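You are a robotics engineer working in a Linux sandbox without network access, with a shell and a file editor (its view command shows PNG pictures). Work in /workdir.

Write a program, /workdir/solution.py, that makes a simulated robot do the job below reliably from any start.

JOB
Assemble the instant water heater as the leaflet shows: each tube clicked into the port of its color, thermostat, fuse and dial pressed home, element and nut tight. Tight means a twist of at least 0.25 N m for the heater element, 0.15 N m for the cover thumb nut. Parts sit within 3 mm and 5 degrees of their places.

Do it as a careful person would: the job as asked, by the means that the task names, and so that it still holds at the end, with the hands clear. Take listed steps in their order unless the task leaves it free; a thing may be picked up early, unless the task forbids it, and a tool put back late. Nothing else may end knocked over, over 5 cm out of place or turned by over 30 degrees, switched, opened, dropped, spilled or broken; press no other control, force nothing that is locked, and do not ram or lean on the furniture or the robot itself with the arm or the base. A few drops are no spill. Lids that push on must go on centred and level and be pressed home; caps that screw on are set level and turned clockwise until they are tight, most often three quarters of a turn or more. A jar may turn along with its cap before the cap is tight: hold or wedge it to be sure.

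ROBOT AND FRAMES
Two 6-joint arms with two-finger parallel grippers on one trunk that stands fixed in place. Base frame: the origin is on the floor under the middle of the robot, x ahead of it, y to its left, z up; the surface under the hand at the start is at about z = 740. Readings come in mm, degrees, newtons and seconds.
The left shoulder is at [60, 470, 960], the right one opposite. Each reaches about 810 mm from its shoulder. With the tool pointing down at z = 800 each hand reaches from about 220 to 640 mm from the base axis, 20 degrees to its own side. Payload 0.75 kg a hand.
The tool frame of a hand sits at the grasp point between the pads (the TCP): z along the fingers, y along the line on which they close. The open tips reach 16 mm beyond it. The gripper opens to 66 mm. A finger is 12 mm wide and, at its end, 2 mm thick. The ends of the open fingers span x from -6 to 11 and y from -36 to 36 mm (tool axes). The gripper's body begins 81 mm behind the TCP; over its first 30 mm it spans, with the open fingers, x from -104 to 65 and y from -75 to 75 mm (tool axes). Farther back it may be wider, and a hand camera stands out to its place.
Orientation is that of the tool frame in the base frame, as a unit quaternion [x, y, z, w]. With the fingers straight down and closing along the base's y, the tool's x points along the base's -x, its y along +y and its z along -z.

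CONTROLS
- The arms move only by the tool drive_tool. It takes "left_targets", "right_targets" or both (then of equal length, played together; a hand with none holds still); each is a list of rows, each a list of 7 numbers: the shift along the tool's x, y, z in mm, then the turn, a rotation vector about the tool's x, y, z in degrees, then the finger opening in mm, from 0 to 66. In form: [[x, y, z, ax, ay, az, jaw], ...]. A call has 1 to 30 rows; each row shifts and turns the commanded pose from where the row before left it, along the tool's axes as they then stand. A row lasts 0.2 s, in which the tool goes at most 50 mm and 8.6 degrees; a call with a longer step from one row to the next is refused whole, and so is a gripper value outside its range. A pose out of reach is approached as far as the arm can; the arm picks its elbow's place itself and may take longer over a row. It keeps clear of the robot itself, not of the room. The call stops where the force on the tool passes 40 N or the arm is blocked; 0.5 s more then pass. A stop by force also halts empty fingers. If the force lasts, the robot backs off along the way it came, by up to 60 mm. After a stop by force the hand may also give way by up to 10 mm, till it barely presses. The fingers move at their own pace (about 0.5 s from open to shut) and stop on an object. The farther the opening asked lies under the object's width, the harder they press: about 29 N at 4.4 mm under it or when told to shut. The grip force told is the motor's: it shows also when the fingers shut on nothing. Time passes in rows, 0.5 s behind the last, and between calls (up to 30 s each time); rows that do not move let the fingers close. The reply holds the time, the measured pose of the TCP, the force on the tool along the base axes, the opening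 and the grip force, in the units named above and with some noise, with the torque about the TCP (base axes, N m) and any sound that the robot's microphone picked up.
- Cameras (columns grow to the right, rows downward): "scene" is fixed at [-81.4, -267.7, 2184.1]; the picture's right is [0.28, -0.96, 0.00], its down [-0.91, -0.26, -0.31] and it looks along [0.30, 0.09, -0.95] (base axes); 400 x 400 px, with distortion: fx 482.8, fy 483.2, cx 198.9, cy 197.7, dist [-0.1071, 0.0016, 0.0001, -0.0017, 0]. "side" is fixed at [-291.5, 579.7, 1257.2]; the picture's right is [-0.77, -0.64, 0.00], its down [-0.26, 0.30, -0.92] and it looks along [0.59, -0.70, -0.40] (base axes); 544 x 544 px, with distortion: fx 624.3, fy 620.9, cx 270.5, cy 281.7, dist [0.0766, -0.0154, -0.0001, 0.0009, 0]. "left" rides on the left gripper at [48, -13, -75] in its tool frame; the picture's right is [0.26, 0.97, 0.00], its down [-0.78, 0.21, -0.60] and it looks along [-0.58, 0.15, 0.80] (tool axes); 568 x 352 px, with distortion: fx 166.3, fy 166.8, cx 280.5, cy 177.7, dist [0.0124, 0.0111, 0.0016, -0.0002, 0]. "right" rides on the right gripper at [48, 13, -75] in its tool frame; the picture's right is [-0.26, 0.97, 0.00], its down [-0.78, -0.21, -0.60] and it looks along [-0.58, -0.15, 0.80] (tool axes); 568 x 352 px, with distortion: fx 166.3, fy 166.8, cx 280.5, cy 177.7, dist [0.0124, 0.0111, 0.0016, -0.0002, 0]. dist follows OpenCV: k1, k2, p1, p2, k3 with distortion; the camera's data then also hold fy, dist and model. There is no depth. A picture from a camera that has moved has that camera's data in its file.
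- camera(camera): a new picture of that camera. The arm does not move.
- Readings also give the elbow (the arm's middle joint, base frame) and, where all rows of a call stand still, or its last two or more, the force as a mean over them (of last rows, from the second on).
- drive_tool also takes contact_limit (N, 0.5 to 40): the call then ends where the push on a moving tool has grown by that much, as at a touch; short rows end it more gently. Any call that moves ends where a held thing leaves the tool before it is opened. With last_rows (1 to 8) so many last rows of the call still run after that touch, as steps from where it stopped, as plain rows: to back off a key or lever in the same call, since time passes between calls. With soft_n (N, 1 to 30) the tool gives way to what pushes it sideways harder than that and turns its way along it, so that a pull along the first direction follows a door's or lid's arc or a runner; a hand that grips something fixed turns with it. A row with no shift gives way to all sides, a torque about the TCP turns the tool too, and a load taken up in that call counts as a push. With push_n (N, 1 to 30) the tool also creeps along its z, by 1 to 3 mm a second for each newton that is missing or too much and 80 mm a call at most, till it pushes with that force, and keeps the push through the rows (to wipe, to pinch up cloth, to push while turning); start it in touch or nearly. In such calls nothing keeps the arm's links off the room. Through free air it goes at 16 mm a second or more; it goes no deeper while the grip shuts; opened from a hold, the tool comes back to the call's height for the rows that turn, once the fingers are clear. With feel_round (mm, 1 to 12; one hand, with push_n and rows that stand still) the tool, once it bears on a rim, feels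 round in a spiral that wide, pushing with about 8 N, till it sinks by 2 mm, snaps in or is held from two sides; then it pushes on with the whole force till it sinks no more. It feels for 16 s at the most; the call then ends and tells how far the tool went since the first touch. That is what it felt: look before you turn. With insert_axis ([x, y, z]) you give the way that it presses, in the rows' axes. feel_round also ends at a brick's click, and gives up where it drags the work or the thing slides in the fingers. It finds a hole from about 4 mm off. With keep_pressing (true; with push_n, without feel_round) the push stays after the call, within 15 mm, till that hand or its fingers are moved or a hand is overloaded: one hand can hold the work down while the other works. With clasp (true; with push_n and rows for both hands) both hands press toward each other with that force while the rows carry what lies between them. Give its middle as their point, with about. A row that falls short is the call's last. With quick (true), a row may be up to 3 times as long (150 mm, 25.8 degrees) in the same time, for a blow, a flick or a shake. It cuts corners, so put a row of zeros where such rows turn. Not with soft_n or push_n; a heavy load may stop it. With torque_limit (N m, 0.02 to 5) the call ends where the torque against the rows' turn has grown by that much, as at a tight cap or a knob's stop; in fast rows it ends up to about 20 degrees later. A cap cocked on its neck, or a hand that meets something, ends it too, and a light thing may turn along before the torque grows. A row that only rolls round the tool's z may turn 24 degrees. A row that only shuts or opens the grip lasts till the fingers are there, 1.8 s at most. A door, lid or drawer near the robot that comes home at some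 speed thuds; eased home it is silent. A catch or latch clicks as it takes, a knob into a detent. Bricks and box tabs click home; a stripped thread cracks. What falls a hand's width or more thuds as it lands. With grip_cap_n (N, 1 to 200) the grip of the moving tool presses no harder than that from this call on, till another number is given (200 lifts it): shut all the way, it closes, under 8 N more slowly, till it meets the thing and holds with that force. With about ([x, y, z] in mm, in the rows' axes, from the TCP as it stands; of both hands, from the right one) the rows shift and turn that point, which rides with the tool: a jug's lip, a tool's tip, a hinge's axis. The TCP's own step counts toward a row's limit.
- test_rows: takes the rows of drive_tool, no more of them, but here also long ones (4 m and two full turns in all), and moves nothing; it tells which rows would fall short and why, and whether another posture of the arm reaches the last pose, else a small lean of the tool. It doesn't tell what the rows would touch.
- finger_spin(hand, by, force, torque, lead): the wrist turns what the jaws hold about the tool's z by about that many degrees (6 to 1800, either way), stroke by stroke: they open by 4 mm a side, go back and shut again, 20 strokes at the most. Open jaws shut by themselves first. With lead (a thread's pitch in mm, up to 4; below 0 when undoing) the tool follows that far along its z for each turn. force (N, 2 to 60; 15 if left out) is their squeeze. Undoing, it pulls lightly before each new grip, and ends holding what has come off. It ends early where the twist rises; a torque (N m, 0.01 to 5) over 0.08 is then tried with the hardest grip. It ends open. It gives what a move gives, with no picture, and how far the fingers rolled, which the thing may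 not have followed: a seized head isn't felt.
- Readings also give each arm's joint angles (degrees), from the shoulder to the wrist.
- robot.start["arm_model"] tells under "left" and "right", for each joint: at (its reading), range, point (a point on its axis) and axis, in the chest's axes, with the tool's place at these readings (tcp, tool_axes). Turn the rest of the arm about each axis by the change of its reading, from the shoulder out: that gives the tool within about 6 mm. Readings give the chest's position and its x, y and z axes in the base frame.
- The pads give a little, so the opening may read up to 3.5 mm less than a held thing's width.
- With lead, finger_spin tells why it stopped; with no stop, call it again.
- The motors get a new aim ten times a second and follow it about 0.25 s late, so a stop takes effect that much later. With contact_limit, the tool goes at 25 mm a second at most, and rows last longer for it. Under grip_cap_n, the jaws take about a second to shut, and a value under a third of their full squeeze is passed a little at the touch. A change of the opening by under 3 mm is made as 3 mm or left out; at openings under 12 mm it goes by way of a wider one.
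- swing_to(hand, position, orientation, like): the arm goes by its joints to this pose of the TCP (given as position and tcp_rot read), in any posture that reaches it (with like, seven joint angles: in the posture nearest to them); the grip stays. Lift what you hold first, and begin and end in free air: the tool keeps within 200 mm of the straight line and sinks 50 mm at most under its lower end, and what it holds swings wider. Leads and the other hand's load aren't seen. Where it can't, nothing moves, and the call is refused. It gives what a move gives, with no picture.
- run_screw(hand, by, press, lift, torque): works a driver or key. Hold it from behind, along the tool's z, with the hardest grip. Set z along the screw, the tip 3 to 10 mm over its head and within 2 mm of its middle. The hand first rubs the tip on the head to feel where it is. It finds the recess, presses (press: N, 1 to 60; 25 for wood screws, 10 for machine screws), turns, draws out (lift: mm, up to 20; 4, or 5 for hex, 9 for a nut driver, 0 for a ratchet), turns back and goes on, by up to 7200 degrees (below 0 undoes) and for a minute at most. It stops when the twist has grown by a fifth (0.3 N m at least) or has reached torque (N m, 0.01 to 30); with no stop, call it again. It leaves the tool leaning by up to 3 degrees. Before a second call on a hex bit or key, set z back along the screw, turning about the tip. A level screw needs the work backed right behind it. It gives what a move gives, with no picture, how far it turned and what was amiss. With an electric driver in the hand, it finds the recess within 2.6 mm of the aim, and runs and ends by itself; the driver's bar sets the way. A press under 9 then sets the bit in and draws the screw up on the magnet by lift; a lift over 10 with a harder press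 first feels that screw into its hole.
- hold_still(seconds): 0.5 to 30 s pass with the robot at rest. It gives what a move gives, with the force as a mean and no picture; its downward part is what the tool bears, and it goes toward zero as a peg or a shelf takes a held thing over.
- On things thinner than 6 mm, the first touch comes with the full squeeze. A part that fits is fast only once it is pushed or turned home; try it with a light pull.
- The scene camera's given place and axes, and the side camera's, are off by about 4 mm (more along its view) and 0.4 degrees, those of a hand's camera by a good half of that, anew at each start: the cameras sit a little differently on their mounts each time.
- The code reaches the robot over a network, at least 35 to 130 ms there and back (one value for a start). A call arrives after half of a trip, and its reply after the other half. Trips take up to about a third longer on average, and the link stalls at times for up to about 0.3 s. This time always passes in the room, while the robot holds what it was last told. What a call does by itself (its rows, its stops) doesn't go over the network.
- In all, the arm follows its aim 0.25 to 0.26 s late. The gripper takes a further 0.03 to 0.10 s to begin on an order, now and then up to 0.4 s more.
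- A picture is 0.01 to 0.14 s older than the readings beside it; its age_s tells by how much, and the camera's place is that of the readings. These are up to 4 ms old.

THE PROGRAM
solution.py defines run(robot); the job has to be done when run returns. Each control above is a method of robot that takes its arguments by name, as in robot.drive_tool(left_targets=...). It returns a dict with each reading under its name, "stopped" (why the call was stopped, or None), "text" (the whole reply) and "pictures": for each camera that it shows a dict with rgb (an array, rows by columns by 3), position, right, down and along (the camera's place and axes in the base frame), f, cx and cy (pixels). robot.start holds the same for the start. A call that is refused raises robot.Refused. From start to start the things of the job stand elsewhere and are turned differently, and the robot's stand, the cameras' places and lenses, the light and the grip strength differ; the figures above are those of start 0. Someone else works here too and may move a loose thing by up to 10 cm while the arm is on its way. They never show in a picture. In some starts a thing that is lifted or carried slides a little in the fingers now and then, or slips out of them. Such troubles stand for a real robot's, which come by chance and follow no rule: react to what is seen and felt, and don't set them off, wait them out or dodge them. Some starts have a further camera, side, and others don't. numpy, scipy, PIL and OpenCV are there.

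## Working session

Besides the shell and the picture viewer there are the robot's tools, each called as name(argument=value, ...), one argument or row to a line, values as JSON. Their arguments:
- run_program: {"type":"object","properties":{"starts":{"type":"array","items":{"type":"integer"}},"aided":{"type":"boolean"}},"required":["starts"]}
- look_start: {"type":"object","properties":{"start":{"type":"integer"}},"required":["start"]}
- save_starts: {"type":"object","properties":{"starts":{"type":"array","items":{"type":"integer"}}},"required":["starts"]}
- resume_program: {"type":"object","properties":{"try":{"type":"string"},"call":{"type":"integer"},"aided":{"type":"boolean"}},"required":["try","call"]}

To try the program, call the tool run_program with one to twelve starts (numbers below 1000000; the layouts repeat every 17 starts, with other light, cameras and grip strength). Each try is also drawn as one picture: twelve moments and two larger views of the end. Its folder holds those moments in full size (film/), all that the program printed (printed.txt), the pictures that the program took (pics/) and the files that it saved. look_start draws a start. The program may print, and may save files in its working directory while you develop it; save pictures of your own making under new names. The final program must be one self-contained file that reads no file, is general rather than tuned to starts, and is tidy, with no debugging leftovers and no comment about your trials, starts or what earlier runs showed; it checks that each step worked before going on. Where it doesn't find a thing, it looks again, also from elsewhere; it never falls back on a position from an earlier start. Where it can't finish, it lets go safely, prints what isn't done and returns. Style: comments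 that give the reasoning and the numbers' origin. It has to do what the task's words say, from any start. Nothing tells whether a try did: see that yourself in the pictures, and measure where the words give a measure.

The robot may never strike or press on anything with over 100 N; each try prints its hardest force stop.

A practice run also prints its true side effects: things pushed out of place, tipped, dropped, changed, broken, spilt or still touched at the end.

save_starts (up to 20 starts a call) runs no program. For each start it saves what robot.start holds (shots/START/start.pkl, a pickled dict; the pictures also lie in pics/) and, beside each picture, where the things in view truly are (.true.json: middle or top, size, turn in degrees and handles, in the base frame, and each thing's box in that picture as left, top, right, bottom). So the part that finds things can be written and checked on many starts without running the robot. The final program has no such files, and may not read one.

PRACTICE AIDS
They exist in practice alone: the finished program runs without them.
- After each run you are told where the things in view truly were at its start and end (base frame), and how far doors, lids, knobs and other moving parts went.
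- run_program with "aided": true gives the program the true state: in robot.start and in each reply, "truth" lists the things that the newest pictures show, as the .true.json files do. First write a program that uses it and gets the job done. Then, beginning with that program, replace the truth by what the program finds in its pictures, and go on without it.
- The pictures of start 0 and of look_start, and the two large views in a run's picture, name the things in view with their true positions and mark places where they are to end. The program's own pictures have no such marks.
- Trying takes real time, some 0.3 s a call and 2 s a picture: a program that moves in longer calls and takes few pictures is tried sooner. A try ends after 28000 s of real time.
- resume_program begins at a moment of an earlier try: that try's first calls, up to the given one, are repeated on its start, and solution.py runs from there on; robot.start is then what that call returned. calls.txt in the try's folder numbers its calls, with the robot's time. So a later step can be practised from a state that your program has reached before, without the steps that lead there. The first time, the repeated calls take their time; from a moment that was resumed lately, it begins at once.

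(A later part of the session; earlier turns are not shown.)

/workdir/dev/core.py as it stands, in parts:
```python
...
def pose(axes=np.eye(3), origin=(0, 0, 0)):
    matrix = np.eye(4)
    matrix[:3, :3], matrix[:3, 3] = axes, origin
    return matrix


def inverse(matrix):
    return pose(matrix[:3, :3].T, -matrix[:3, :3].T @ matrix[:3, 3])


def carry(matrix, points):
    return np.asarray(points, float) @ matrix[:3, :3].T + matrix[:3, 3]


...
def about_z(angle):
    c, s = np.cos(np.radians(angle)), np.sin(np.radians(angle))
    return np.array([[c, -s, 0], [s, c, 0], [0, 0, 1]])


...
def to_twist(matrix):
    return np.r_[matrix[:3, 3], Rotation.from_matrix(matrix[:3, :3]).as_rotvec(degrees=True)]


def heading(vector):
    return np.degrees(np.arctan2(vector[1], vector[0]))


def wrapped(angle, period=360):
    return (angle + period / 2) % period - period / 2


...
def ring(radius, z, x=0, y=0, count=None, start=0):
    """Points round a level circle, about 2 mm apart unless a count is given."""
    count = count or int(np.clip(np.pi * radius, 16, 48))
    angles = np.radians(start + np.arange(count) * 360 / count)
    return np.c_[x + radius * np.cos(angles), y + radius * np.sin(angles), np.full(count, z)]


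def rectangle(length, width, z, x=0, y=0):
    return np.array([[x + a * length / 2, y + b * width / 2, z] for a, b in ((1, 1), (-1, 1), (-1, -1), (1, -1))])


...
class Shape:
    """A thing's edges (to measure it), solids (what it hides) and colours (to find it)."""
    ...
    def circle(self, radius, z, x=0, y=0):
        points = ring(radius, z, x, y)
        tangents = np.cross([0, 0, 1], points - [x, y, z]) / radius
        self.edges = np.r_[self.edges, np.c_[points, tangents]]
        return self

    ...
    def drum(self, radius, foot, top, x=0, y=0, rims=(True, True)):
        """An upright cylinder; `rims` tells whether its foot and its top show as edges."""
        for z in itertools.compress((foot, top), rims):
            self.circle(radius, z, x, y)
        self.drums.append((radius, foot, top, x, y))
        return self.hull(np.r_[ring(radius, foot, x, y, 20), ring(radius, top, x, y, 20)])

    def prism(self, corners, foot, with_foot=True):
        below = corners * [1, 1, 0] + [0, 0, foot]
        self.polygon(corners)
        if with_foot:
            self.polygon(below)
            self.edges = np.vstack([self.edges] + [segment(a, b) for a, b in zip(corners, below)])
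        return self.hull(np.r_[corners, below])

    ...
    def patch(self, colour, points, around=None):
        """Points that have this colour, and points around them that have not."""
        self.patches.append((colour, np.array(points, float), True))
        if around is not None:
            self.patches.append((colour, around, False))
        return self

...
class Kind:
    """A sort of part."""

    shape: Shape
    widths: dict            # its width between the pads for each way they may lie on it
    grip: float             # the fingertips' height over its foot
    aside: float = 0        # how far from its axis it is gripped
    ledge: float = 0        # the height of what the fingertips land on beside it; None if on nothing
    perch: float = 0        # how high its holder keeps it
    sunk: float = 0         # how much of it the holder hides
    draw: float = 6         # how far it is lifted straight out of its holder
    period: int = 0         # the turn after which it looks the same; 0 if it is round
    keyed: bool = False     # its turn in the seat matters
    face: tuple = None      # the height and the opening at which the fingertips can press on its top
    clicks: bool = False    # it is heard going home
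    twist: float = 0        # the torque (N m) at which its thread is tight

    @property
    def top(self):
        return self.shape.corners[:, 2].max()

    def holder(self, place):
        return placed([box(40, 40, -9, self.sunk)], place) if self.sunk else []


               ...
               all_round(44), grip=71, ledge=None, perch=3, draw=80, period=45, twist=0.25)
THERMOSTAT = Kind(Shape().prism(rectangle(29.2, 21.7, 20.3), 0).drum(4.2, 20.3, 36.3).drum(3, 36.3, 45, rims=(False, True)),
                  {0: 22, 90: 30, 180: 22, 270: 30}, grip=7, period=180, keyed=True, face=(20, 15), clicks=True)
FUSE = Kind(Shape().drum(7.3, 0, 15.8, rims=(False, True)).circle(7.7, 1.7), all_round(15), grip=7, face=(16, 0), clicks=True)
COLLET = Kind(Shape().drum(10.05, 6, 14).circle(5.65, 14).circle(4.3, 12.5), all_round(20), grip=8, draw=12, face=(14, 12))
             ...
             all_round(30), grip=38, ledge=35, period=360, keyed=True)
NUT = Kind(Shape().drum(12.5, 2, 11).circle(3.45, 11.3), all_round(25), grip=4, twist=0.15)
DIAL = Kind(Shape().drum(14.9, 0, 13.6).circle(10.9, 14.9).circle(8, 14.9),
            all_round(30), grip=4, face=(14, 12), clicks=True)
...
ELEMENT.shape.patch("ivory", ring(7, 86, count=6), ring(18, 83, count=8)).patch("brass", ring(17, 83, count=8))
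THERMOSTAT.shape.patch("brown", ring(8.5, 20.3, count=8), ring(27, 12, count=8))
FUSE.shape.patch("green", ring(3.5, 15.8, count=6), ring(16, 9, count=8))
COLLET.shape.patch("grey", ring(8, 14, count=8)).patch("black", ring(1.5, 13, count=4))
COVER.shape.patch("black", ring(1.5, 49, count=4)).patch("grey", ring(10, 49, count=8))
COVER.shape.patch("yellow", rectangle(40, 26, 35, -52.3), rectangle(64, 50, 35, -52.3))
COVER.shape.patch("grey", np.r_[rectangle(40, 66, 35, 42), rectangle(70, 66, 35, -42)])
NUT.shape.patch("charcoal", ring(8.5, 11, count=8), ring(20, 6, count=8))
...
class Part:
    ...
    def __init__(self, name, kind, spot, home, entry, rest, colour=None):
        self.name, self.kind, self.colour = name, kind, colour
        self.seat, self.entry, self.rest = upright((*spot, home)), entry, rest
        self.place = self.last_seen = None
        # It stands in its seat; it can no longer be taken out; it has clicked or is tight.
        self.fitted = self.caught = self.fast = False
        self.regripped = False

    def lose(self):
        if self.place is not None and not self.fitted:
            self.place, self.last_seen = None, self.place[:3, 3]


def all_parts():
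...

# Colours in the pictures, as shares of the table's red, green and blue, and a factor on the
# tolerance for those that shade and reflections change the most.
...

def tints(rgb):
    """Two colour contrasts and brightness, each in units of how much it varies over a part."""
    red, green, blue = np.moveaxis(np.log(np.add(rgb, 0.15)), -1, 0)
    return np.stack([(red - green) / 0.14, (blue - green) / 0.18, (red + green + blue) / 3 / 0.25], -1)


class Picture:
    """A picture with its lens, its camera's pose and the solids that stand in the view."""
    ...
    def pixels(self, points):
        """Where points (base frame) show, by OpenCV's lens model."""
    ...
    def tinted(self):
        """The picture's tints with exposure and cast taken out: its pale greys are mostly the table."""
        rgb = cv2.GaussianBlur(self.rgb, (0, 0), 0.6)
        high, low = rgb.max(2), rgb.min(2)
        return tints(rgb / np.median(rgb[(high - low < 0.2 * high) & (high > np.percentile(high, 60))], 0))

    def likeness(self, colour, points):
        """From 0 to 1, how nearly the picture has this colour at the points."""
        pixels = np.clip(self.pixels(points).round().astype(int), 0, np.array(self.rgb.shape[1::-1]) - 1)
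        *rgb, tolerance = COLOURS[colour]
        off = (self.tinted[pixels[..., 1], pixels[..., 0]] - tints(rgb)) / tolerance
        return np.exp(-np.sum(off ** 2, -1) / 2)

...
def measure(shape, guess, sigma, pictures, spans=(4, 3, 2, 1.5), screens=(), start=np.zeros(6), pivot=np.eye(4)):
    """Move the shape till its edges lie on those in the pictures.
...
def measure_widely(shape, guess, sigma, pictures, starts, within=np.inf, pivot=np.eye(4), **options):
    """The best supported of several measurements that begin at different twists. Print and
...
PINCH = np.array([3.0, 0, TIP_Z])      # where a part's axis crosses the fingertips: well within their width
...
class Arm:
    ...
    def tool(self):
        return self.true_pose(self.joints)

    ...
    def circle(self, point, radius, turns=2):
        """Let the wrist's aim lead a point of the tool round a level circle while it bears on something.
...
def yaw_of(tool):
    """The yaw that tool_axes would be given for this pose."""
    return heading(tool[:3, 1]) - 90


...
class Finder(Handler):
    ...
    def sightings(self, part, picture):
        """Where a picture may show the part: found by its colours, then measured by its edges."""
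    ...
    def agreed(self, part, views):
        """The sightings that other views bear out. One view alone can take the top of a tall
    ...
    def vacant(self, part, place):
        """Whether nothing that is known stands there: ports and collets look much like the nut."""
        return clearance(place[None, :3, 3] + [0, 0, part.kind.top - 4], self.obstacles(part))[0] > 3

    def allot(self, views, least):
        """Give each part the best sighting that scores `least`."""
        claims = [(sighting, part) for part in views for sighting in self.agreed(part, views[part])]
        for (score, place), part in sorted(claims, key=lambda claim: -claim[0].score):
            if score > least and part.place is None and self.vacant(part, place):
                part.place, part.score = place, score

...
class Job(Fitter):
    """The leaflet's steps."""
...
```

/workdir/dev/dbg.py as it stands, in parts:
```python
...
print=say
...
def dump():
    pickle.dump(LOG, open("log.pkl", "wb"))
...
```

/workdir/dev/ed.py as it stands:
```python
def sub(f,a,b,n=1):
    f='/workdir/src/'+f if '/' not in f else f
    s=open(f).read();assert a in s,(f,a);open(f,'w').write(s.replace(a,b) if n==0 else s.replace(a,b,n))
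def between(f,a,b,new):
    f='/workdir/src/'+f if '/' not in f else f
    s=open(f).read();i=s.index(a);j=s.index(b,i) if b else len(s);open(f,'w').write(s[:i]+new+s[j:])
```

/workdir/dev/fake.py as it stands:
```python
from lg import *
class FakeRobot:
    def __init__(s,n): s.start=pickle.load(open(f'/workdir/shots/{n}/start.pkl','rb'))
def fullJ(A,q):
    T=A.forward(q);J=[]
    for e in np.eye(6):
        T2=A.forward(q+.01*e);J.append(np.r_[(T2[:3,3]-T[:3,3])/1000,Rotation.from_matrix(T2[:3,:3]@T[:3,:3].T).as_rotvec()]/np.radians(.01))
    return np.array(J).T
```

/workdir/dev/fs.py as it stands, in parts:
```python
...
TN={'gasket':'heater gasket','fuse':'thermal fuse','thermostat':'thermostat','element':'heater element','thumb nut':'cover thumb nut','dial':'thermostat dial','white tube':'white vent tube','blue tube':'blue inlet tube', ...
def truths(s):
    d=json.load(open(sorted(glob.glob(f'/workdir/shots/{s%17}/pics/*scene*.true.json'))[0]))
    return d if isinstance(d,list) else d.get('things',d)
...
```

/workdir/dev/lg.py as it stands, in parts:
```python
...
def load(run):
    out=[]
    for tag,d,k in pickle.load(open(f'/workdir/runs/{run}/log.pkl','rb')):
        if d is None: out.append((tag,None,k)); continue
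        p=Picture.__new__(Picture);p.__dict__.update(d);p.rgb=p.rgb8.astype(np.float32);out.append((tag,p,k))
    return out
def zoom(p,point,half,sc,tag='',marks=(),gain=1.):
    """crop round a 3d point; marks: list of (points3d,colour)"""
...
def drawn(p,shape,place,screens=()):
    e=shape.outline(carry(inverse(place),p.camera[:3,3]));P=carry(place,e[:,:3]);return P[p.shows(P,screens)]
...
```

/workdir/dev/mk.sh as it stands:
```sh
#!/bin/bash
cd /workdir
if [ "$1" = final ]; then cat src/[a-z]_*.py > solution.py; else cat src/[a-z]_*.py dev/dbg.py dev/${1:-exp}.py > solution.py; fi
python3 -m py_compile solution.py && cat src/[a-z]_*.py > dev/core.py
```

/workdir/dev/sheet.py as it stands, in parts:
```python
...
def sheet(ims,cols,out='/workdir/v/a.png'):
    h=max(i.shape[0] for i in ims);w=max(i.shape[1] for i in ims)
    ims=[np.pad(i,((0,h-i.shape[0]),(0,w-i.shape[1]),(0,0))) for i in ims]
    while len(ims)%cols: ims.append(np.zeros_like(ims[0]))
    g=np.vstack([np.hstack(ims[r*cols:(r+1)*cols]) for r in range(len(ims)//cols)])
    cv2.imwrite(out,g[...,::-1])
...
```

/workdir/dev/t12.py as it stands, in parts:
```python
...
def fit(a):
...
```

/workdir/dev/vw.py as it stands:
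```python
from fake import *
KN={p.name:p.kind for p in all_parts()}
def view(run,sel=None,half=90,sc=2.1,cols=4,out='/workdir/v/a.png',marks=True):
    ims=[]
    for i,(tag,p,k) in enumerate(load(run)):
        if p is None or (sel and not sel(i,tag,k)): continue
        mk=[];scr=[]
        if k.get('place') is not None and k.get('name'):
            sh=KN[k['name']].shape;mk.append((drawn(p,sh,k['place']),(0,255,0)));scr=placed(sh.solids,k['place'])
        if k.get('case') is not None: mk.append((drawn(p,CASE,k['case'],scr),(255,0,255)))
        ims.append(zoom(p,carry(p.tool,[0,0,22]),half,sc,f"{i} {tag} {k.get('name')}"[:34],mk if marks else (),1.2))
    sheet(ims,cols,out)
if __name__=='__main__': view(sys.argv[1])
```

```bash
cd /workdir/dev; cat > t14.py <<'E'
import pickle,glob,os,sys,numpy as np
for d in sorted(glob.glob(f'/workdir/runs/{sys.argv[1]}_*')):
    L=pickle.load(open(d+'/log.pkl','rb'))
    for nm in('element','thumb nut'):
        S=[k for tag,p,k in L if tag=='stroke' and k['name']==nm]
        if S: print(os.path.basename(d)[9:],nm[:4],len(S),'turned',[int(s['turned']) for s,n in zip(S,S[1:]+[None]) if n is None or n['turned']<s['turned']],S[-1]['torques'])
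E
python3 t14.py 026; cat > t15.py <<'E'
from vw import *
import glob,os
T=collections.defaultdict(list)
for d in sorted(glob.glob('/workdir/runs/02[56]_*')):
    run=os.path.basename(d);L=pickle.load(open(d+'/log.pkl','rb'));first=True
    for i,(tag,p,k) in enumerate(L):
        if tag=='standing': first=True
        if tag in('held','heldlost'): hold=inverse(p['tool'])@k['place']
        if tag=='trial' and first:
            first=False;up=hold[:3,2]
            T[k['name'].split(' ')[-1] if 'tube' in k['name'] else k['name'][:6]].append((np.degrees(np.arctan2(up[0],-up[2]))-k['lean'],np.degrees(np.arcsin(up[1])),*k['b'][:2],k['ok'],carry(hold,[0,0,KN[k['name']].grip])[0]-3))
for n,v in T.items():
    v=np.array(v,float);print(n,len(v),'tilt x %.1f+-%.1f y %.1f+-%.1f'%(v[:,0].mean(),v[:,0].std(),v[:,1].mean(),v[:,1].std()),'x off %.1f+-%.1f'%(v[:,5].mean(),v[:,5].std()),'first ok',v[:,4].mean().round(2), v[v[:,4]==0][:,[0,1,5]].round(1).tolist())
E
python3 t15.py
```

```text
1 elem 9 turned [1107] [15 17 17 21 24 21 15 20 41 84]
10 elem 9 turned [1089] [16 16 17 16 19 16 18 16 16 57]
10 thum 12 turned [2240] [12 11 11 12 12  7 30 26 28 51]
11 elem 10 turned [912, 171] [15 18 14 14 12 11 14 16 16 64]
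11 thum 12 turned [2260] [14 13  9 14 13 13 13 16 26 56]
14 elem 9 turned [1089] [15 16 14 14 13 15 19 12 14 46]
14 thum 11 turned [2200] [10  8 11 10 12 14  8 10 21 45]
2 elem 11 turned [1159] [10  5 17 18 17 16 14 11 40 80]
5 elem 9 turned [1107] [17 14 15 17 17 18 21 15 42 65]
5 thum 11 turned [2180] [12 15 11 13 13  9 11 10 18 44]
6 elem 10 turned [1110] [ 18  19  16  17  20  17  15  19  45 101]
6 thum 11 turned [2180] [12 17 12 17 18 13 14 14 18 47]
7 elem 10 turned [1026, 92] [15 15 15 17 17 17 15 81]
7 thum 21 turned [2220, 160] [15 15 15 11 12  9 13 13 16 41]
8 elem 9 turned [1107] [14  9 15 21 21 15 15 12 18 92]
9 elem 10 turned [1091] [13 11 21 17 17 12 11 15 18 50]
9 thum 11 turned [2200] [14 13 12 13 10 10 11 15 14 36]
gasket 23 tilt x -1.0+-4.0 y -0.0+-0.4 x off 0.4+-0.5 first ok 0.96 [[-7.0, -0.8, 0.3]]
elemen 20 tilt x -24.5+-9.1 y 0.2+-0.4 x off 1.0+-1.4 first ok 1.0 []
thermo 18 tilt x -2.3+-8.5 y -0.1+-0.4 x off -0.6+-0.9 first ok 0.61 [[-0.7, -0.4, -0.7], [-0.4, 0.4, -0.8], [0.6, -1.1, -2.5], [-1.5, -0.1, -0.4], [-0.1, -0.4, 1.2], [-0.4, 0.1, -0.9], [-1.9, -0.5, 0.1]]
fuse 22 tilt x 0.9+-5.7 y 0.2+-0.4 x off -0.1+-2.9 first ok 0.77 [[15.1, -0.3, -4.1], [0.8, 0.2, 6.1], [-1.6, 0.5, 0.1], [7.8, 0.4, 0.2], [14.6, 1.8, 3.6]]
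collet 48 tilt x -5.6+-9.8 y -0.2+-0.4 x off 0.3+-0.8 first ok 1.0 []
cover 16 tilt x -0.8+-3.0 y 0.1+-0.4 x off -0.0+-0.8 first ok 0.88 [[-0.1, 0.5, 1.0], [-0.1, 0.2, 1.7]]
thumb  15 tilt x 3.2+-9.4 y 0.0+-0.4 x off 0.0+-1.6 first ok 0.73 [[13.0, 0.0, -2.2], [-0.3, 0.1, 1.7], [-9.3, -0.1, 0.3], [20.2, 1.3, -1.0]]
dial 8 tilt x -1.7+-6.2 y 0.8+-0.4 x off 0.2+-0.8 first ok 1.0 []
tube 24 tilt x -15.9+-18.4 y 0.0+-0.3 x off 0.0+-1.0 first ok 0.96 [[3.0, 0.4, 0.4]]
```

```bash
cd /workdir/dev; cat > t11.py <<'E'
from vw import *
R=pickle.load(open('/workdir/v/standing.pkl','rb'))
def pic(d):
    p=Picture.__new__(Picture);p.__dict__.update(d);p.rgb=p.rgb8.astype(np.float32);return p
ims=[];seen=set()
for run,i,tag,d,k in R:
    if k['name']=='fuse':
        p=pic(d);pl=k['place'];h=carry(p.tool,PINCH)[2]-pl[2,3]-FUSE.grip
        key=(run,pl[2,3]>800,i if run=='026_start14' else 0)
        if h<9 and key not in seen and run.startswith('026') and len(ims)<20:
            seen.add(key);ims.append(zoom(p,carry(pl,[0,0,8]),28,5,f"{run[9:]} {i} {pl[2,3]:.0f}",[(drawn(p,FUSE.shape,pl)[::1],(255,0,0))],1.4))
sheet(ims,5,'/workdir/v/a.png')
E
python3 t11.py
```

```text
(no output)
```

View /workdir/v/a.png

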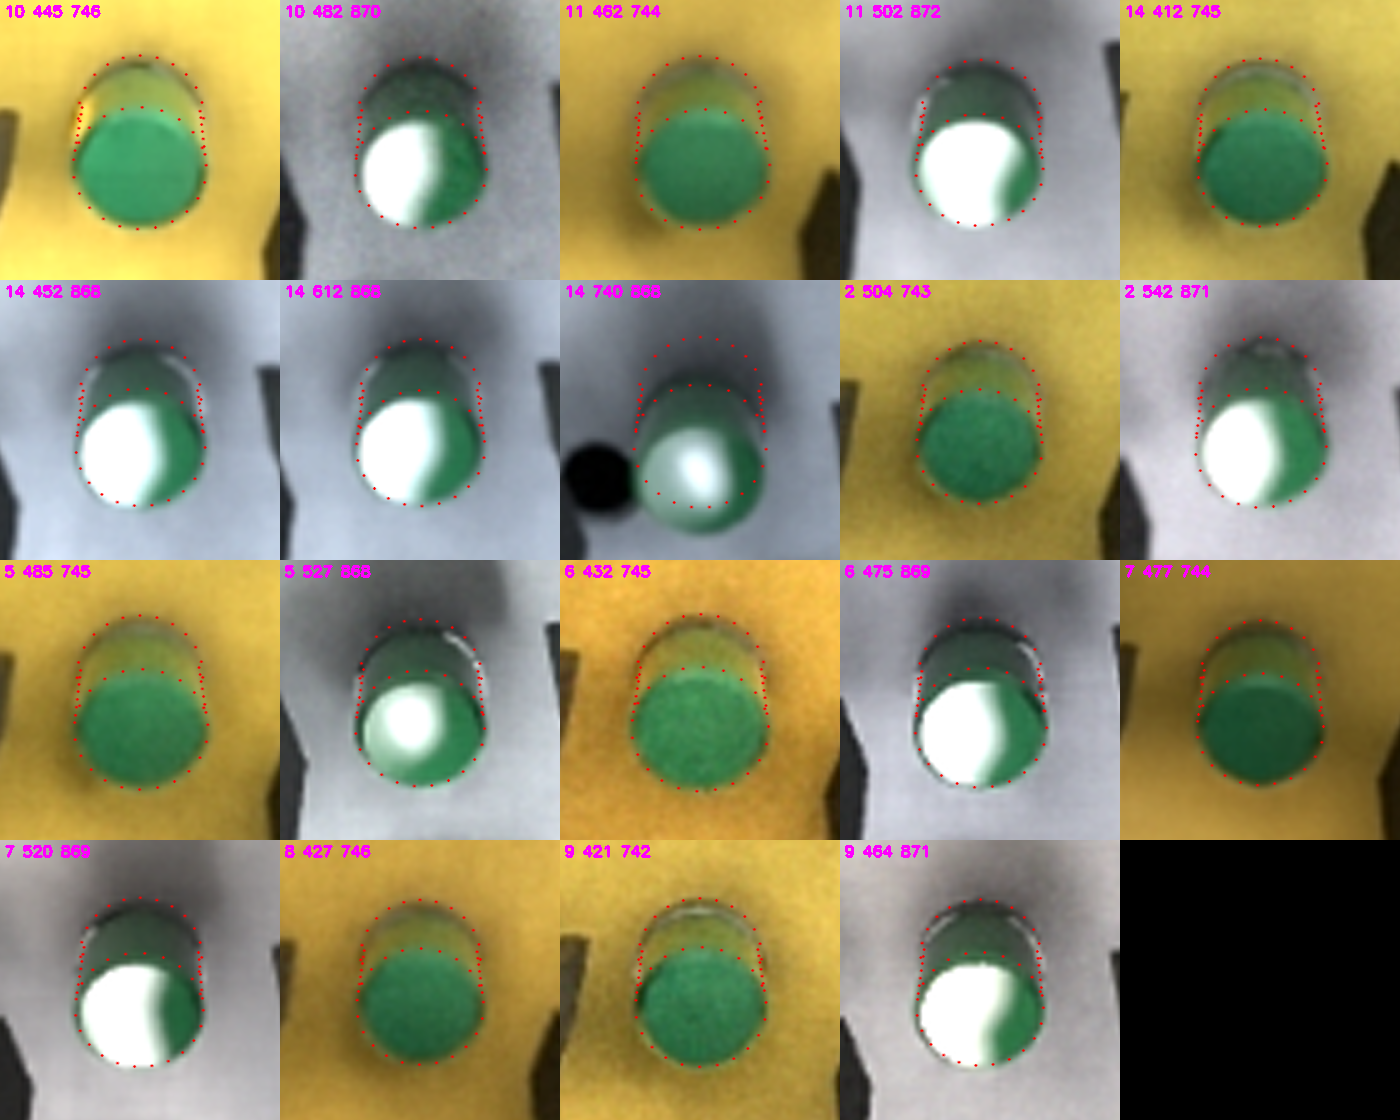

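```bash
cd /workdir; cp -r src old/src_026; cd dev; cat > t16.py <<'E'
# collect held sequences with the hold at the grip
from vw import *
import glob,os
S=[]
for d in sorted(glob.glob('/workdir/runs/02[56]_*')):
    run=os.path.basename(d);L=pickle.load(open(d+'/log.pkl','rb'));st=None;cur=None
    for i,(tag,p,k) in enumerate(L):
        if tag=='standing': st=k;
        if tag=='grip' and st is not None and k['open']>3 and k['gf']>8:
            kind=KN[st['name']];h=inverse(k['tool'])@st['place'];h[1,3]+=kind.aside-carry(h,(0,0,kind.grip))[1]
            cur=dict(run=run,name=st['name'],taken=h,pics=[]);S.append(cur);st=None
        if tag in('held','heldlost') and cur and cur['name']==k['name']:
            cur['pics'].append((i,p,inverse(p['tool'])@k['place'],k['case']))
        if tag=='trial' and cur: cur['pics'].append((i,None,k['ok'],k['b']))
S=[s for s in S if s['pics'] and KN[s['name']] in (FUSE,NUT,DIAL,COLLET,THERMOSTAT)]
print(len(S));pickle.dump(S,open('/workdir/v/seq.pkl','wb'))
E
python3 t16.py; rm /workdir/v/held.pkl /workdir/v/seated.pkl
cat > t17.py <<'E'
from vw import *
S=pickle.load(open('/workdir/v/seq.pkl','rb'))
def pic(d):
    p=Picture.__new__(Picture);p.__dict__.update(d);p.rgb=p.rgb8.astype(np.float32);return p
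NUT.shape.__dict__.update(Shape().drum(12.3,3,10.9).circle(3.45,11.8).__dict__)
for s in S:
    if not s['name'].startswith(sys.argv[1]) or not s['run'].startswith('026'): continue
    kind=KN[s['name']];pv=inverse(s['taken'])@pose(origin=PINCH);out=[]
    for i,d,old,case in s['pics'][:14]:
        if d is None: out.append('|');continue
        p=pic(d);g=p.tool@s['taken']
        m=measure(kind.shape,g,(1.5,.5,.25,.3,.3,1.5),[p],spans=(3,2,1.5),pivot=pv)
        w=measure_widely(kind.shape,g,(4,.7,.6,.3,.3,6),[p],[np.zeros(6)]+[(x,0,0,0,0,0) for x in(-4,-2,2,4)],8,pv,spans=(4,3,2,1.5))
        tw=lambda P:to_twist(inverse(s['taken']@pv)@inverse(p.tool)@P@pv)
        a,b=tw(m.place),tw(w.place)
        out.append('%.1f/%d'%(a[0],100*m.support)+('(%.1f/%d)'%(b[0],100*w.support) if abs(a[0]-b[0])>0.7 else ''))
    print(s['run'][9:],*out)
E
python3 t17.py fuse; python3 t17.py thumb
```

```text
149
10 -0.3/61 -0.9/68(-1.6/70) -0.6/65
10 -0.5/41 -0.1/70 -0.0/37(4.2/56) |
11 0.1/38(1.4/70) 0.5/40 0.2/47(1.0/58)
11 -0.1/86 0.2/56 0.2/66 | 0.2/65 -0.1/66 0.0/69 |
14 -0.1/52(1.0/85) 0.3/66 0.5/57
14 0.2/63 0.7/50(-1.2/57) 0.6/59 | -0.2/42 -0.3/45 | -0.4/38(-1.9/52) -0.4/40 | -0.3/42(-1.3/59) -0.1/45(4.9/54) | -0.4/42
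14 0.0/66 0.6/66 0.4/61 | 0.6/52 0.1/50(5.4/69) | 0.4/66 0.4/71 | 0.6/59 0.5/38 | 0.8/60
14 -0.9/27(-3.2/75) 0.6/21(-2.7/63) 0.7/23(-2.8/76) |
2 -0.5/71(0.7/75) 0.0/54 -0.8/50
2 0.1/47(1.0/60) 0.9/92 0.7/75 |
5 -1.0/36(-2.1/82) -1.5/69 -1.8/52
5 0.3/76 0.3/75 0.4/75(-1.4/80) |
6 -0.5/90 -0.9/91 -1.0/77
6 -1.2/95 -1.1/85 -1.1/80 |
7 -0.1/52 0.3/45(1.2/73) -0.2/38(1.1/63)
7 0.0/77 -0.1/81 0.1/85 |
8 -0.4/52 -0.4/72 -0.5/72(3.4/63) | -0.7/61(2.8/51) -0.7/47(4.0/59) | -0.7/36(-2.0/59) -0.7/31(-2.2/60) | -0.4/27(4.9/53) -0.4/31(-2.0/71) | -0.2/33(-2.0/72)
8 -0.8/56 -0.8/78 -0.8/82 |
9 -0.4/56(-1.2/60) -0.2/82 -0.0/65
9 0.8/83 0.3/59 0.1/72(0.9/91) |
10 0.1/65 0.1/67 0.1/74 | 0.0/74 0.0/67 |
11 -0.2/71 -0.2/75 -0.1/76 |
14 1.0/74 1.0/79 1.0/74 |
5 0.9/76 0.8/73 0.8/86 |
6 0.0/68 0.0/68 0.1/81 |
7 -0.1/78 -0.1/82 -0.1/75 |
9 0.5/79 0.6/84 0.6/74 |
```

```bash
cd /workdir/dev; cat > t18.py <<'E'
from vw import *
import glob,os
B=[]
for d in sorted(glob.glob('/workdir/runs/'+sys.argv[2]+'_*')):
    run=os.path.basename(d);L=pickle.load(open(d+'/log.pkl','rb'))
    for i,(tag,p,k) in enumerate(L):
        if tag in('held','heldlost'): hold=inverse(p['tool'])@k['place'];case=k['case'];tool=p['tool'];pl=k['place']
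        if tag=='trial' and k['name'].startswith(sys.argv[1]):
            ty=wrapped(yaw_of(tool)-heading(case[:3,0]));py=wrapped(heading(pl[:3,0])-heading(case[:3,0]),180)
            print(run[2:].replace('_start',' '),'toolyaw %4.0f partyaw %4.1f'%(ty,py),'a',k['a'].round(1),'b',k['b'].round(1),'b tool',(about_z(-ty)@k['b'])[:2].round(1),'+' if k['ok'] else '-',k['lean'])
E
python3 t18.py thermostat '026'; python3 t17.py thermo
```

```text
6 10 toolyaw -180 partyaw -0.3 a [-1.5  1.2  6.5] b [-0.3  1.2  2.8] b tool [ 0.3 -1.2] - 0
6 10 toolyaw -179 partyaw  0.1 a [-1.5  0.1  5. ] b [-0.8  1.   3.1] b tool [ 0.7 -1. ] - 0
6 10 toolyaw -180 partyaw  0.2 a [0.1 0.9 6.9] b [-0.6  1.3  3.4] b tool [ 0.6 -1.3] - 0
6 10 toolyaw -180 partyaw -0.6 a [-1.1 -0.7  5.6] b [-0.9 -0.8 -0.5] b tool [0.9 0.7] + 0
6 11 toolyaw   -0 partyaw -0.2 a [0.3 0.2 8.4] b [-1.4 -0.8  2.8] b tool [-1.4 -0.8] - 0
6 11 toolyaw   -0 partyaw -0.5 a [ 0.6 -0.5  6. ] b [ 1.   0.1 -1. ] b tool [1.  0.1] + 0
6 14 toolyaw -180 partyaw -0.2 a [-0.1  0.9  5.6] b [-0.6  0.   0.3] b tool [ 0.6 -0. ] + 0
6 2 toolyaw   -1 partyaw -1.5 a [0.9 0.5 8.2] b [ 0.6 -0.4  0.3] b tool [ 0.6 -0.4] + 0
6 5 toolyaw -180 partyaw -0.5 a [-0.1  0.7  7.5] b [ 2.1 -0.5  2.9] b tool [-2.1  0.5] - 0
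6 5 toolyaw -179 partyaw  0.2 a [-0.4 -0.2  5.9] b [-0.3  0.   3.5] b tool [ 0.3 -0. ] - 0
6 5 toolyaw -179 partyaw -0.2 a [0.2 2.1 6.3] b [0.4 3.7 3.6] b tool [-0.5 -3.6] - 0
6 5 toolyaw -179 partyaw -0.0 a [-0.7 -1.   6.9] b [-0.3 -0.5 -0.8] b tool [0.3 0.5] + 0
6 6 toolyaw    0 partyaw -0.1 a [0.3 0.5 6. ] b [-0.7  0.6  3.9] b tool [-0.7  0.6] - 0
6 6 toolyaw    0 partyaw -0.3 a [ 0.2 -0.1  6.2] b [1.3 0.5 0. ] b tool [1.3 0.4] + 0
6 7 toolyaw   -0 partyaw  0.1 a [-0.1 -0.9  5.6] b [ 1.5  0.  -0. ] b tool [1.5 0. ] + 18
6 8 toolyaw  179 partyaw  0.7 a [ 0.4 -1.1  6.7] b [ 0.8 -0.6  3.4] b tool [-0.8  0.6] - 0
6 8 toolyaw  179 partyaw -0.0 a [-0.8 -1.   8.3] b [-0.2  0.5  0.2] b tool [ 0.2 -0.5] + 0
6 9 toolyaw    1 partyaw  0.3 a [0.5 2.  7.1] b [-1.8  1.3  3.2] b tool [-1.8  1.4] - 0
6 9 toolyaw    1 partyaw -0.1 a [-0.1  0.2  6.5] b [-0.2 -0.1 -0.8] b tool [-0.2 -0.1] + 0
10 -0.7/39(-2.6/78) -2.3/80 -2.1/56
10 -0.3/52 -0.2/56 0.1/46 | -0.2/52 -0.2/48 | 0.1/47 0.4/50(-0.7/54) | -0.4/47 -0.1/58 |
11 0.4/24(-0.5/26) 0.7/42 0.8/44
11 -0.5/49(-1.4/82) -0.7/50 -0.6/45 | -0.0/37(-1.1/57) -0.7/48 |
14 1.8/49 1.9/56 1.8/61
14 -0.7/64 -0.7/68 -0.6/66 |
2 1.1/38(2.1/76) 1.5/51 1.3/54(2.0/69)
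2 0.4/49 1.2/49 0.8/46(1.6/59) |
5 -1.3/74 -1.3/69 -1.3/69
5 -0.6/81 -0.5/82 -0.5/85 | -0.5/83 -0.5/87 | -0.5/82 -0.5/82 | -0.6/81 -0.6/82 |
6 -1.8/70 0.1/37(-2.1/76) -0.2/43(-2.1/73)
6 -0.3/78 -0.3/76 -0.2/77 | -0.3/77 -0.3/76 |
7 -0.0/34(1.8/62) 1.8/50 1.5/41
7 -0.6/64 -0.2/63 -0.5/55 |
8 -2.4/73 -2.1/53(-2.8/62) -2.3/54
8 -0.6/55 0.7/45 0.5/48 | 0.7/43 0.7/48 |
9 1.2/80 1.2/74 1.0/61
9 0.2/68 0.4/61 0.6/58 | 0.6/76 0.7/72 |
```

```bash
cd /workdir/dev; sed -i '$d' t12.py; cat >> t12.py <<'E'
fit(('thermostat',THERMOSTAT,th,(29.2,21.7,20.3,4.2,36.3,3,45)))
E
time python3 t12.py
```

```text
thermostat 20 0.773 0.842 [28.95 21.45 20.05  4.2  35.68  3.   44.5 ] dz 0.22 0.7 [0.71 0.74 0.78 0.78 0.79 0.81]
real	0m17.214s
user	0m16.399s
sys	0m0.452s
```

```bash
cd /workdir/dev; cat ed.py; cat > e1.py <<'E'
from ed import *
sub('b_parts','''THERMOSTAT = Kind(Shape().prism(rectangle(29.2, 21.7, 20.3), 0).drum(4.2, 20.3, 36.3).drum(3, 36.3, 45, rims=(False, True)),''',
'''THERMOSTAT = Kind(Shape().prism(rectangle(29, 21.5, 20), 0).drum(4.2, 20, 35.7).drum(3, 35.7, 44.5, rims=(False, True)),''')
sub('b_parts','ring(8.5, 20.3, count=8)','ring(8.5, 20, count=8)')
sub('b_parts','Shape().drum(12.5, 2, 11).circle(3.45, 11.3)','Shape().drum(12.35, 3, 10.9).circle(3.45, 11.8)')
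sub('b_parts','''    def holder(self, place):''','''    @property
    def large(self):
        """Whether a picture shows its distance and tilt better than the arm's readings tell them."""
        return np.ptp(self.shape.corners, axis=0).max() > 40 and self is not THERMOSTAT

    def holder(self, place):''')
sub('b_parts','''        self.regripped = False
''','''        self.regripped = False

    @property
    def found_again(self):
        """Whether it was missed at close range, and a new search led back to the same place."""
        return self.last_seen is not None and np.hypot(*(self.place[:3, 3] - self.last_seen)[:2]) < 12
''')
sub('b_parts','''COVER.shape.patch("black", ring(1.5, 49, count=4)).patch("grey", ring(10, 49, count=8))''','''COVER.shape.patch("black", ring(1.5, 49, count=4)).patch("silver", ring(10, 49, count=8))''')
sub('b_parts','''COVER.shape.patch("grey", np.r_''','''COVER.shape.patch("silver", np.r_''')
between('c_see','# Colours in the pictures','def tints','''# Colours in the pictures, as shares of the table's red, green and blue; then factors on the
# tolerance in hue and in brightness, for those that shade and reflections change the most.
COLOURS = {"orange": ((1.12, 0.58, 0.31), 1, 1.3), "brown": ((0.67, 0.52, 0.42), 1, 1), "green": ((0.44, 0.74, 0.49), 1.2, 1.2),
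           "ivory": ((1.33, 1.25, 1.15), 1, 1), "brass": ((0.85, 0.66, 0.31), 1.4, 1.4), "yellow": ((1.3, 1.1, 0.42), 1.3, 2),
           "grey": ((0.8, 0.8, 0.8), 1, 1), "silver": ((0.92, 0.92, 0.94), 1, 1.7), "charcoal": ((0.39, 0.38, 0.38), 1.1, 1.1),
           "black": ((0.18, 0.17, 0.15), 1.5, 2), "pink": ((1.03, 0.67, 0.57), 1, 1), "red": ((0.84, 0.27, 0.18), 2, 2),
           "blue": ((0.33, 0.46, 0.75), 1.5, 1.5), "white": ((1.05, 1.02, 0.99), 1.1, 1.1)}


''')
sub('c_see','''        *rgb, tolerance = COLOURS[colour]
        off = (self.tinted[pixels[..., 1], pixels[..., 0]] - tints(rgb)) / tolerance''','''        rgb, hue, brightness = COLOURS[colour]
        off = (self.tinted[pixels[..., 1], pixels[..., 0]] - tints(rgb)) / (hue, hue, brightness)''')
E
python3 e1.py; grep -n "def between" -A8 ed.py; ./mk.sh full; cat fs3.py | head -40
```

```text
def sub(f,a,b,n=1):
    f='/workdir/src/'+f if '/' not in f else f
    s=open(f).read();assert a in s,(f,a);open(f,'w').write(s.replace(a,b) if n==0 else s.replace(a,b,n))
def between(f,a,b,new):
    f='/workdir/src/'+f if '/' not in f else f
    s=open(f).read();i=s.index(a);j=s.index(b,i) if b else len(s);open(f,'w').write(s[:i]+new+s[j:])
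4:def between(f,a,b,new):
5-    f='/workdir/src/'+f if '/' not in f else f
6-    s=open(f).read();i=s.index(a);j=s.index(b,i) if b else len(s);open(f,'w').write(s[:i]+new+s[j:])
from fs import *
for s in map(int,sys.argv[2:]):
    H,P=firsts(s,sys.argv[1]);T=truths(s)
    views={part:{p:H.sightings(part,p) for p in P} for part in H.parts}
    H.allot(views,0.2);out=str(s)
    for part in H.parts:
        if part.name not in TN: continue
        tr=np.array([t['centre'][:2] for t in T if t['name']==TN[part.name]])
        d=lambda x:np.linalg.norm(tr-x.place[:2,3],axis=1).min()
        A=list(H.agreed(part,views[part]));S=[x for f in views[part].values() for x in f]
        tru=[max([x.score for x in A if np.linalg.norm(t-x.place[:2,3])<25],default=0) for t in tr]
        fal=max([x.score for x in A if d(x)>=25 and H.vacant(part,x.place)],default=0)
        f1=max([x.score for x in S if d(x)>=25 and H.vacant(part,x.place)],default=0)
        out+=f" {part.name[:4]} {min(tru)*100:.0f}/{fal*100:.0f}/{f1*100:.0f}"
    print(out,flush=True)Traceback (most recent call last):
  File "/workdir/dev/e1.py", line 2, in <module>
    sub('b_parts','''THERMOSTAT = Kind(Shape().prism(rectangle(29.2, 21.7, 20.3), 0).drum(4.2, 20.3, 36.3).drum(3, 36.3, 45, rims=(False, True)),''',
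    ~~~^^^^^^^^^^^^^^^^^^^^^^^^^^^^^^^^^^^^^^^^^^^^^^^^^^^^^^^^^^^^^^^^^^^^^^^^^^^^^^^^^^^^^^^^^^^^^^^^^^^^^^^^^^^^^^^^^^^^^^^^^^^^^^^^^^^^^^^^^^^^^^
    '''THERMOSTAT = Kind(Shape().prism(rectangle(29, 21.5, 20), 0).drum(4.2, 20, 35.7).drum(3, 35.7, 44.5, rims=(False, True)),''')
    ^^^^^^^^^^^^^^^^^^^^^^^^^^^^^^^^^^^^^^^^^^^^^^^^^^^^^^^^^^^^^^^^^^^^^^^^^^^^^^^^^^^^^^^^^^^^^^^^^^^^^^^^^^^^^^^^^^^^^^^^^^^^^^^
  File "/workdir/dev/ed.py", line 3, in sub
    s=open(f).read();assert a in s,(f,a);open(f,'w').write(s.replace(a,b) if n==0 else s.replace(a,b,n))
      ~~~~^^^
FileNotFoundError: [Errno 2] No such file or directory: '/workdir/src/b_parts'
```

```bash
cd /workdir/dev; sed -i "s#f='/workdir/src/'+f if '/' not in f else f#f='/workdir/src/'+f.removesuffix('.py')+'.py' if '/' not in f else f#" ed.py; python3 e1.py && ./mk.sh full; cat fs.py; cat > fs4.py <<'E'
# offline finder scores on the first search of each start of a run (pictures tagged 'over')
from fs import *
import multiprocessing as mp
def one(s):
    run=f'{sys.argv[1]}_start{s}';L=load(run);H=Job(FakeRobot(s%17));P=[]
    for tag,p,k in L:
        if tag in('standing','lost'): break
        if tag=='over' and k['case'] is not None: P.append(p);H.case=k['case']
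    T=truths(s%17)
    views={part:{p:H.sightings(part,p) for p in P} for part in H.parts}
    H.allot(views,0.2);out=str(s)
    for part in H.parts:
        if part.name not in TN: continue
        tr=np.array([t['centre'][:2] for t in T if t['name']==TN[part.name]])
        if not len(tr): continue
        d=lambda x:np.linalg.norm(tr-x.place[:2,3],axis=1).min()
        A=list(H.agreed(part,views[part]));S=[x for f in views[part].values() for x in f]
        tru=[max([x.score for x in A if np.linalg.norm(t-x.place[:2,3])<25],default=0) for t in tr]
        fal=max([x.score for x in A if d(x)>=25 and H.vacant(part,x.place)],default=0)
        out+=f" {part.name[:3]} {min(tru)*100:.0f}/{fal*100:.0f}"
    print(out,flush=True)
with mp.Pool(2) as P: P.map(one,list(map(int,sys.argv[2:])),1)
E
time python3 fs4.py 026 1 2 3 5 6 7 8 9 10 11 12 14
```

```text
from vw import *
import json,glob,sys,core
TN={'gasket':'heater gasket','fuse':'thermal fuse','thermostat':'thermostat','element':'heater element','thumb nut':'cover thumb nut','dial':'thermostat dial','white tube':'white vent tube','blue tube':'blue inlet tube','red tube':'red outlet tube','cover':'wiring cover','collet for the blue port':'port collet'}
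def truths(s):
    d=json.load(open(sorted(glob.glob(f'/workdir/shots/{s%17}/pics/*scene*.true.json'))[0]))
    return d if isinstance(d,list) else d.get('things',d)
def firsts(s,run='025',n=8):
    L=load(f'{run}_start{s}')
    F=[(p,k) for tag,p,k in L if tag=='find'][:n]
    H=Finder.__new__(Finder);H.parts=all_parts();H.case=F[0][1]['case'];H.part=None
    return H,[p for p,k in F]
def cscore(shape,own,p,place):
    v=[]
    for colour,points,present in shape.patches:
        l=p.likeness(colour or own,carry(place,points)).mean();v.append(l if present else 1-l)
    return v
if __name__=='__main__':
  out=[]
  for s in map(int,sys.argv[1:]):
    H,P=firsts(s);T=truths(s)
    for name,tn in TN.items():
        part=H.named(name);kind=part.kind;tr=np.array([t['centre'][:2] for t in T if t['name']==tn])
        for j,p in enumerate(P):
            marks=np.arange(-p.reach,p.reach,2.5)
            feet=H.ground(part,np.stack(np.meshgrid(marks,marks),-1).reshape(-1,2)+p.spot)
            turns=np.arange(0,360,5) if kind.period==360 else [0]
            vis=H.in_view(part,p,H.ground(part,tr)).sum()
            out.append((s,name,j,'vis',vis))
            for score,place in colour_matches(kind.shape,part.colour,p,feet[H.in_view(part,p,feet)],turns):
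                if kind.period==360: m=measure_widely(kind.shape,place,(8,8,6,3,3,6),[p],grid(5,5),spans=(6,4,3,2,1.5))
                else: m=measure_widely(kind.shape,place,(4,4,1,0,0,90),[p],[(0,0,0,0,0,t) for t in range(0,kind.period or 1,20)],spans=(3,2,1.5))
                d=np.linalg.norm(tr-m.place[:2,3],axis=1).min()
                out.append((s,name,j,d,score,m.support,m.count,cscore(kind.shape,part.colour,p,m.place),m.place))
  pickle.dump(out,open(f'/tmp/fs{sys.argv[1]}.pkl','wb'))
1 gas 87/9 ele 67/10 the 60/31 fus 81/0 col 55/26 cov 78/22 thu 64/43 dia 72/12 blu 65/9 whi 56/37 red 66/0
2 gas 86/12 ele 67/10 the 79/24 fus 85/0 col 49/13 cov 88/19 thu 80/23 dia 79/10 blu 55/9 whi 58/26 red 44/6
3 gas 97/13 ele 72/12 the 79/26 fus 85/0 col 60/14 cov 88/25 thu 85/20 dia 77/14 blu 65/8 whi 62/19 red 59/0
5 gas 90/12 ele 64/11 the 74/25 fus 77/0 col 63/16 cov 85/13 thu 71/21 dia 77/11 blu 69/11 whi 65/20 red 56/13
6 gas 91/15 ele 56/16 the 82/30 fus 89/0 col 65/17 cov 88/15 thu 83/23 dia 79/10 blu 68/13 whi 76/30 red 60/0
7 gas 86/9 ele 63/10 the 62/31 fus 83/0 col 52/18 cov 88/17 thu 77/18 dia 74/7 blu 63/5 whi 59/15 red 61/0
8 gas 85/10 ele 64/8 the 76/24 fus 85/0 col 44/13 cov 79/21 thu 68/16 dia 72/9 blu 56/12 whi 44/17 red 43/0
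9 gas 86/13 ele 70/12 the 63/29 fus 84/0 col 53/23 cov 81/16 thu 83/33 dia 82/15 blu 67/9 whi 77/27 red 55/0
11 gas 77/8 ele 69/15 the 67/24 fus 74/0 col 53/11 cov 76/10 thu 82/19 dia 86/7 blu 59/12 whi 72/23 red 53/0
10 gas 86/11 ele 59/15 the 77/28 fus 78/0 col 47/16 cov 80/19 thu 80/28 dia 79/9 blu 59/13 whi 61/22 red 46/5
14 gas 90/9 ele 76/10 the 76/26 fus 88/0 col 52/13 cov 89/14 thu 82/18 dia 82/9 blu 59/12 whi 71/22 red 54/8
12 gas 91/11 ele 76/9 the 79/27 fus 82/0 col 59/16 cov 86/11 thu 78/24 dia 80/8 blu 70/6 whi 72/34 red 62/0
real	3m13.383s
user	6m15.921s
sys	0m1.822s
```

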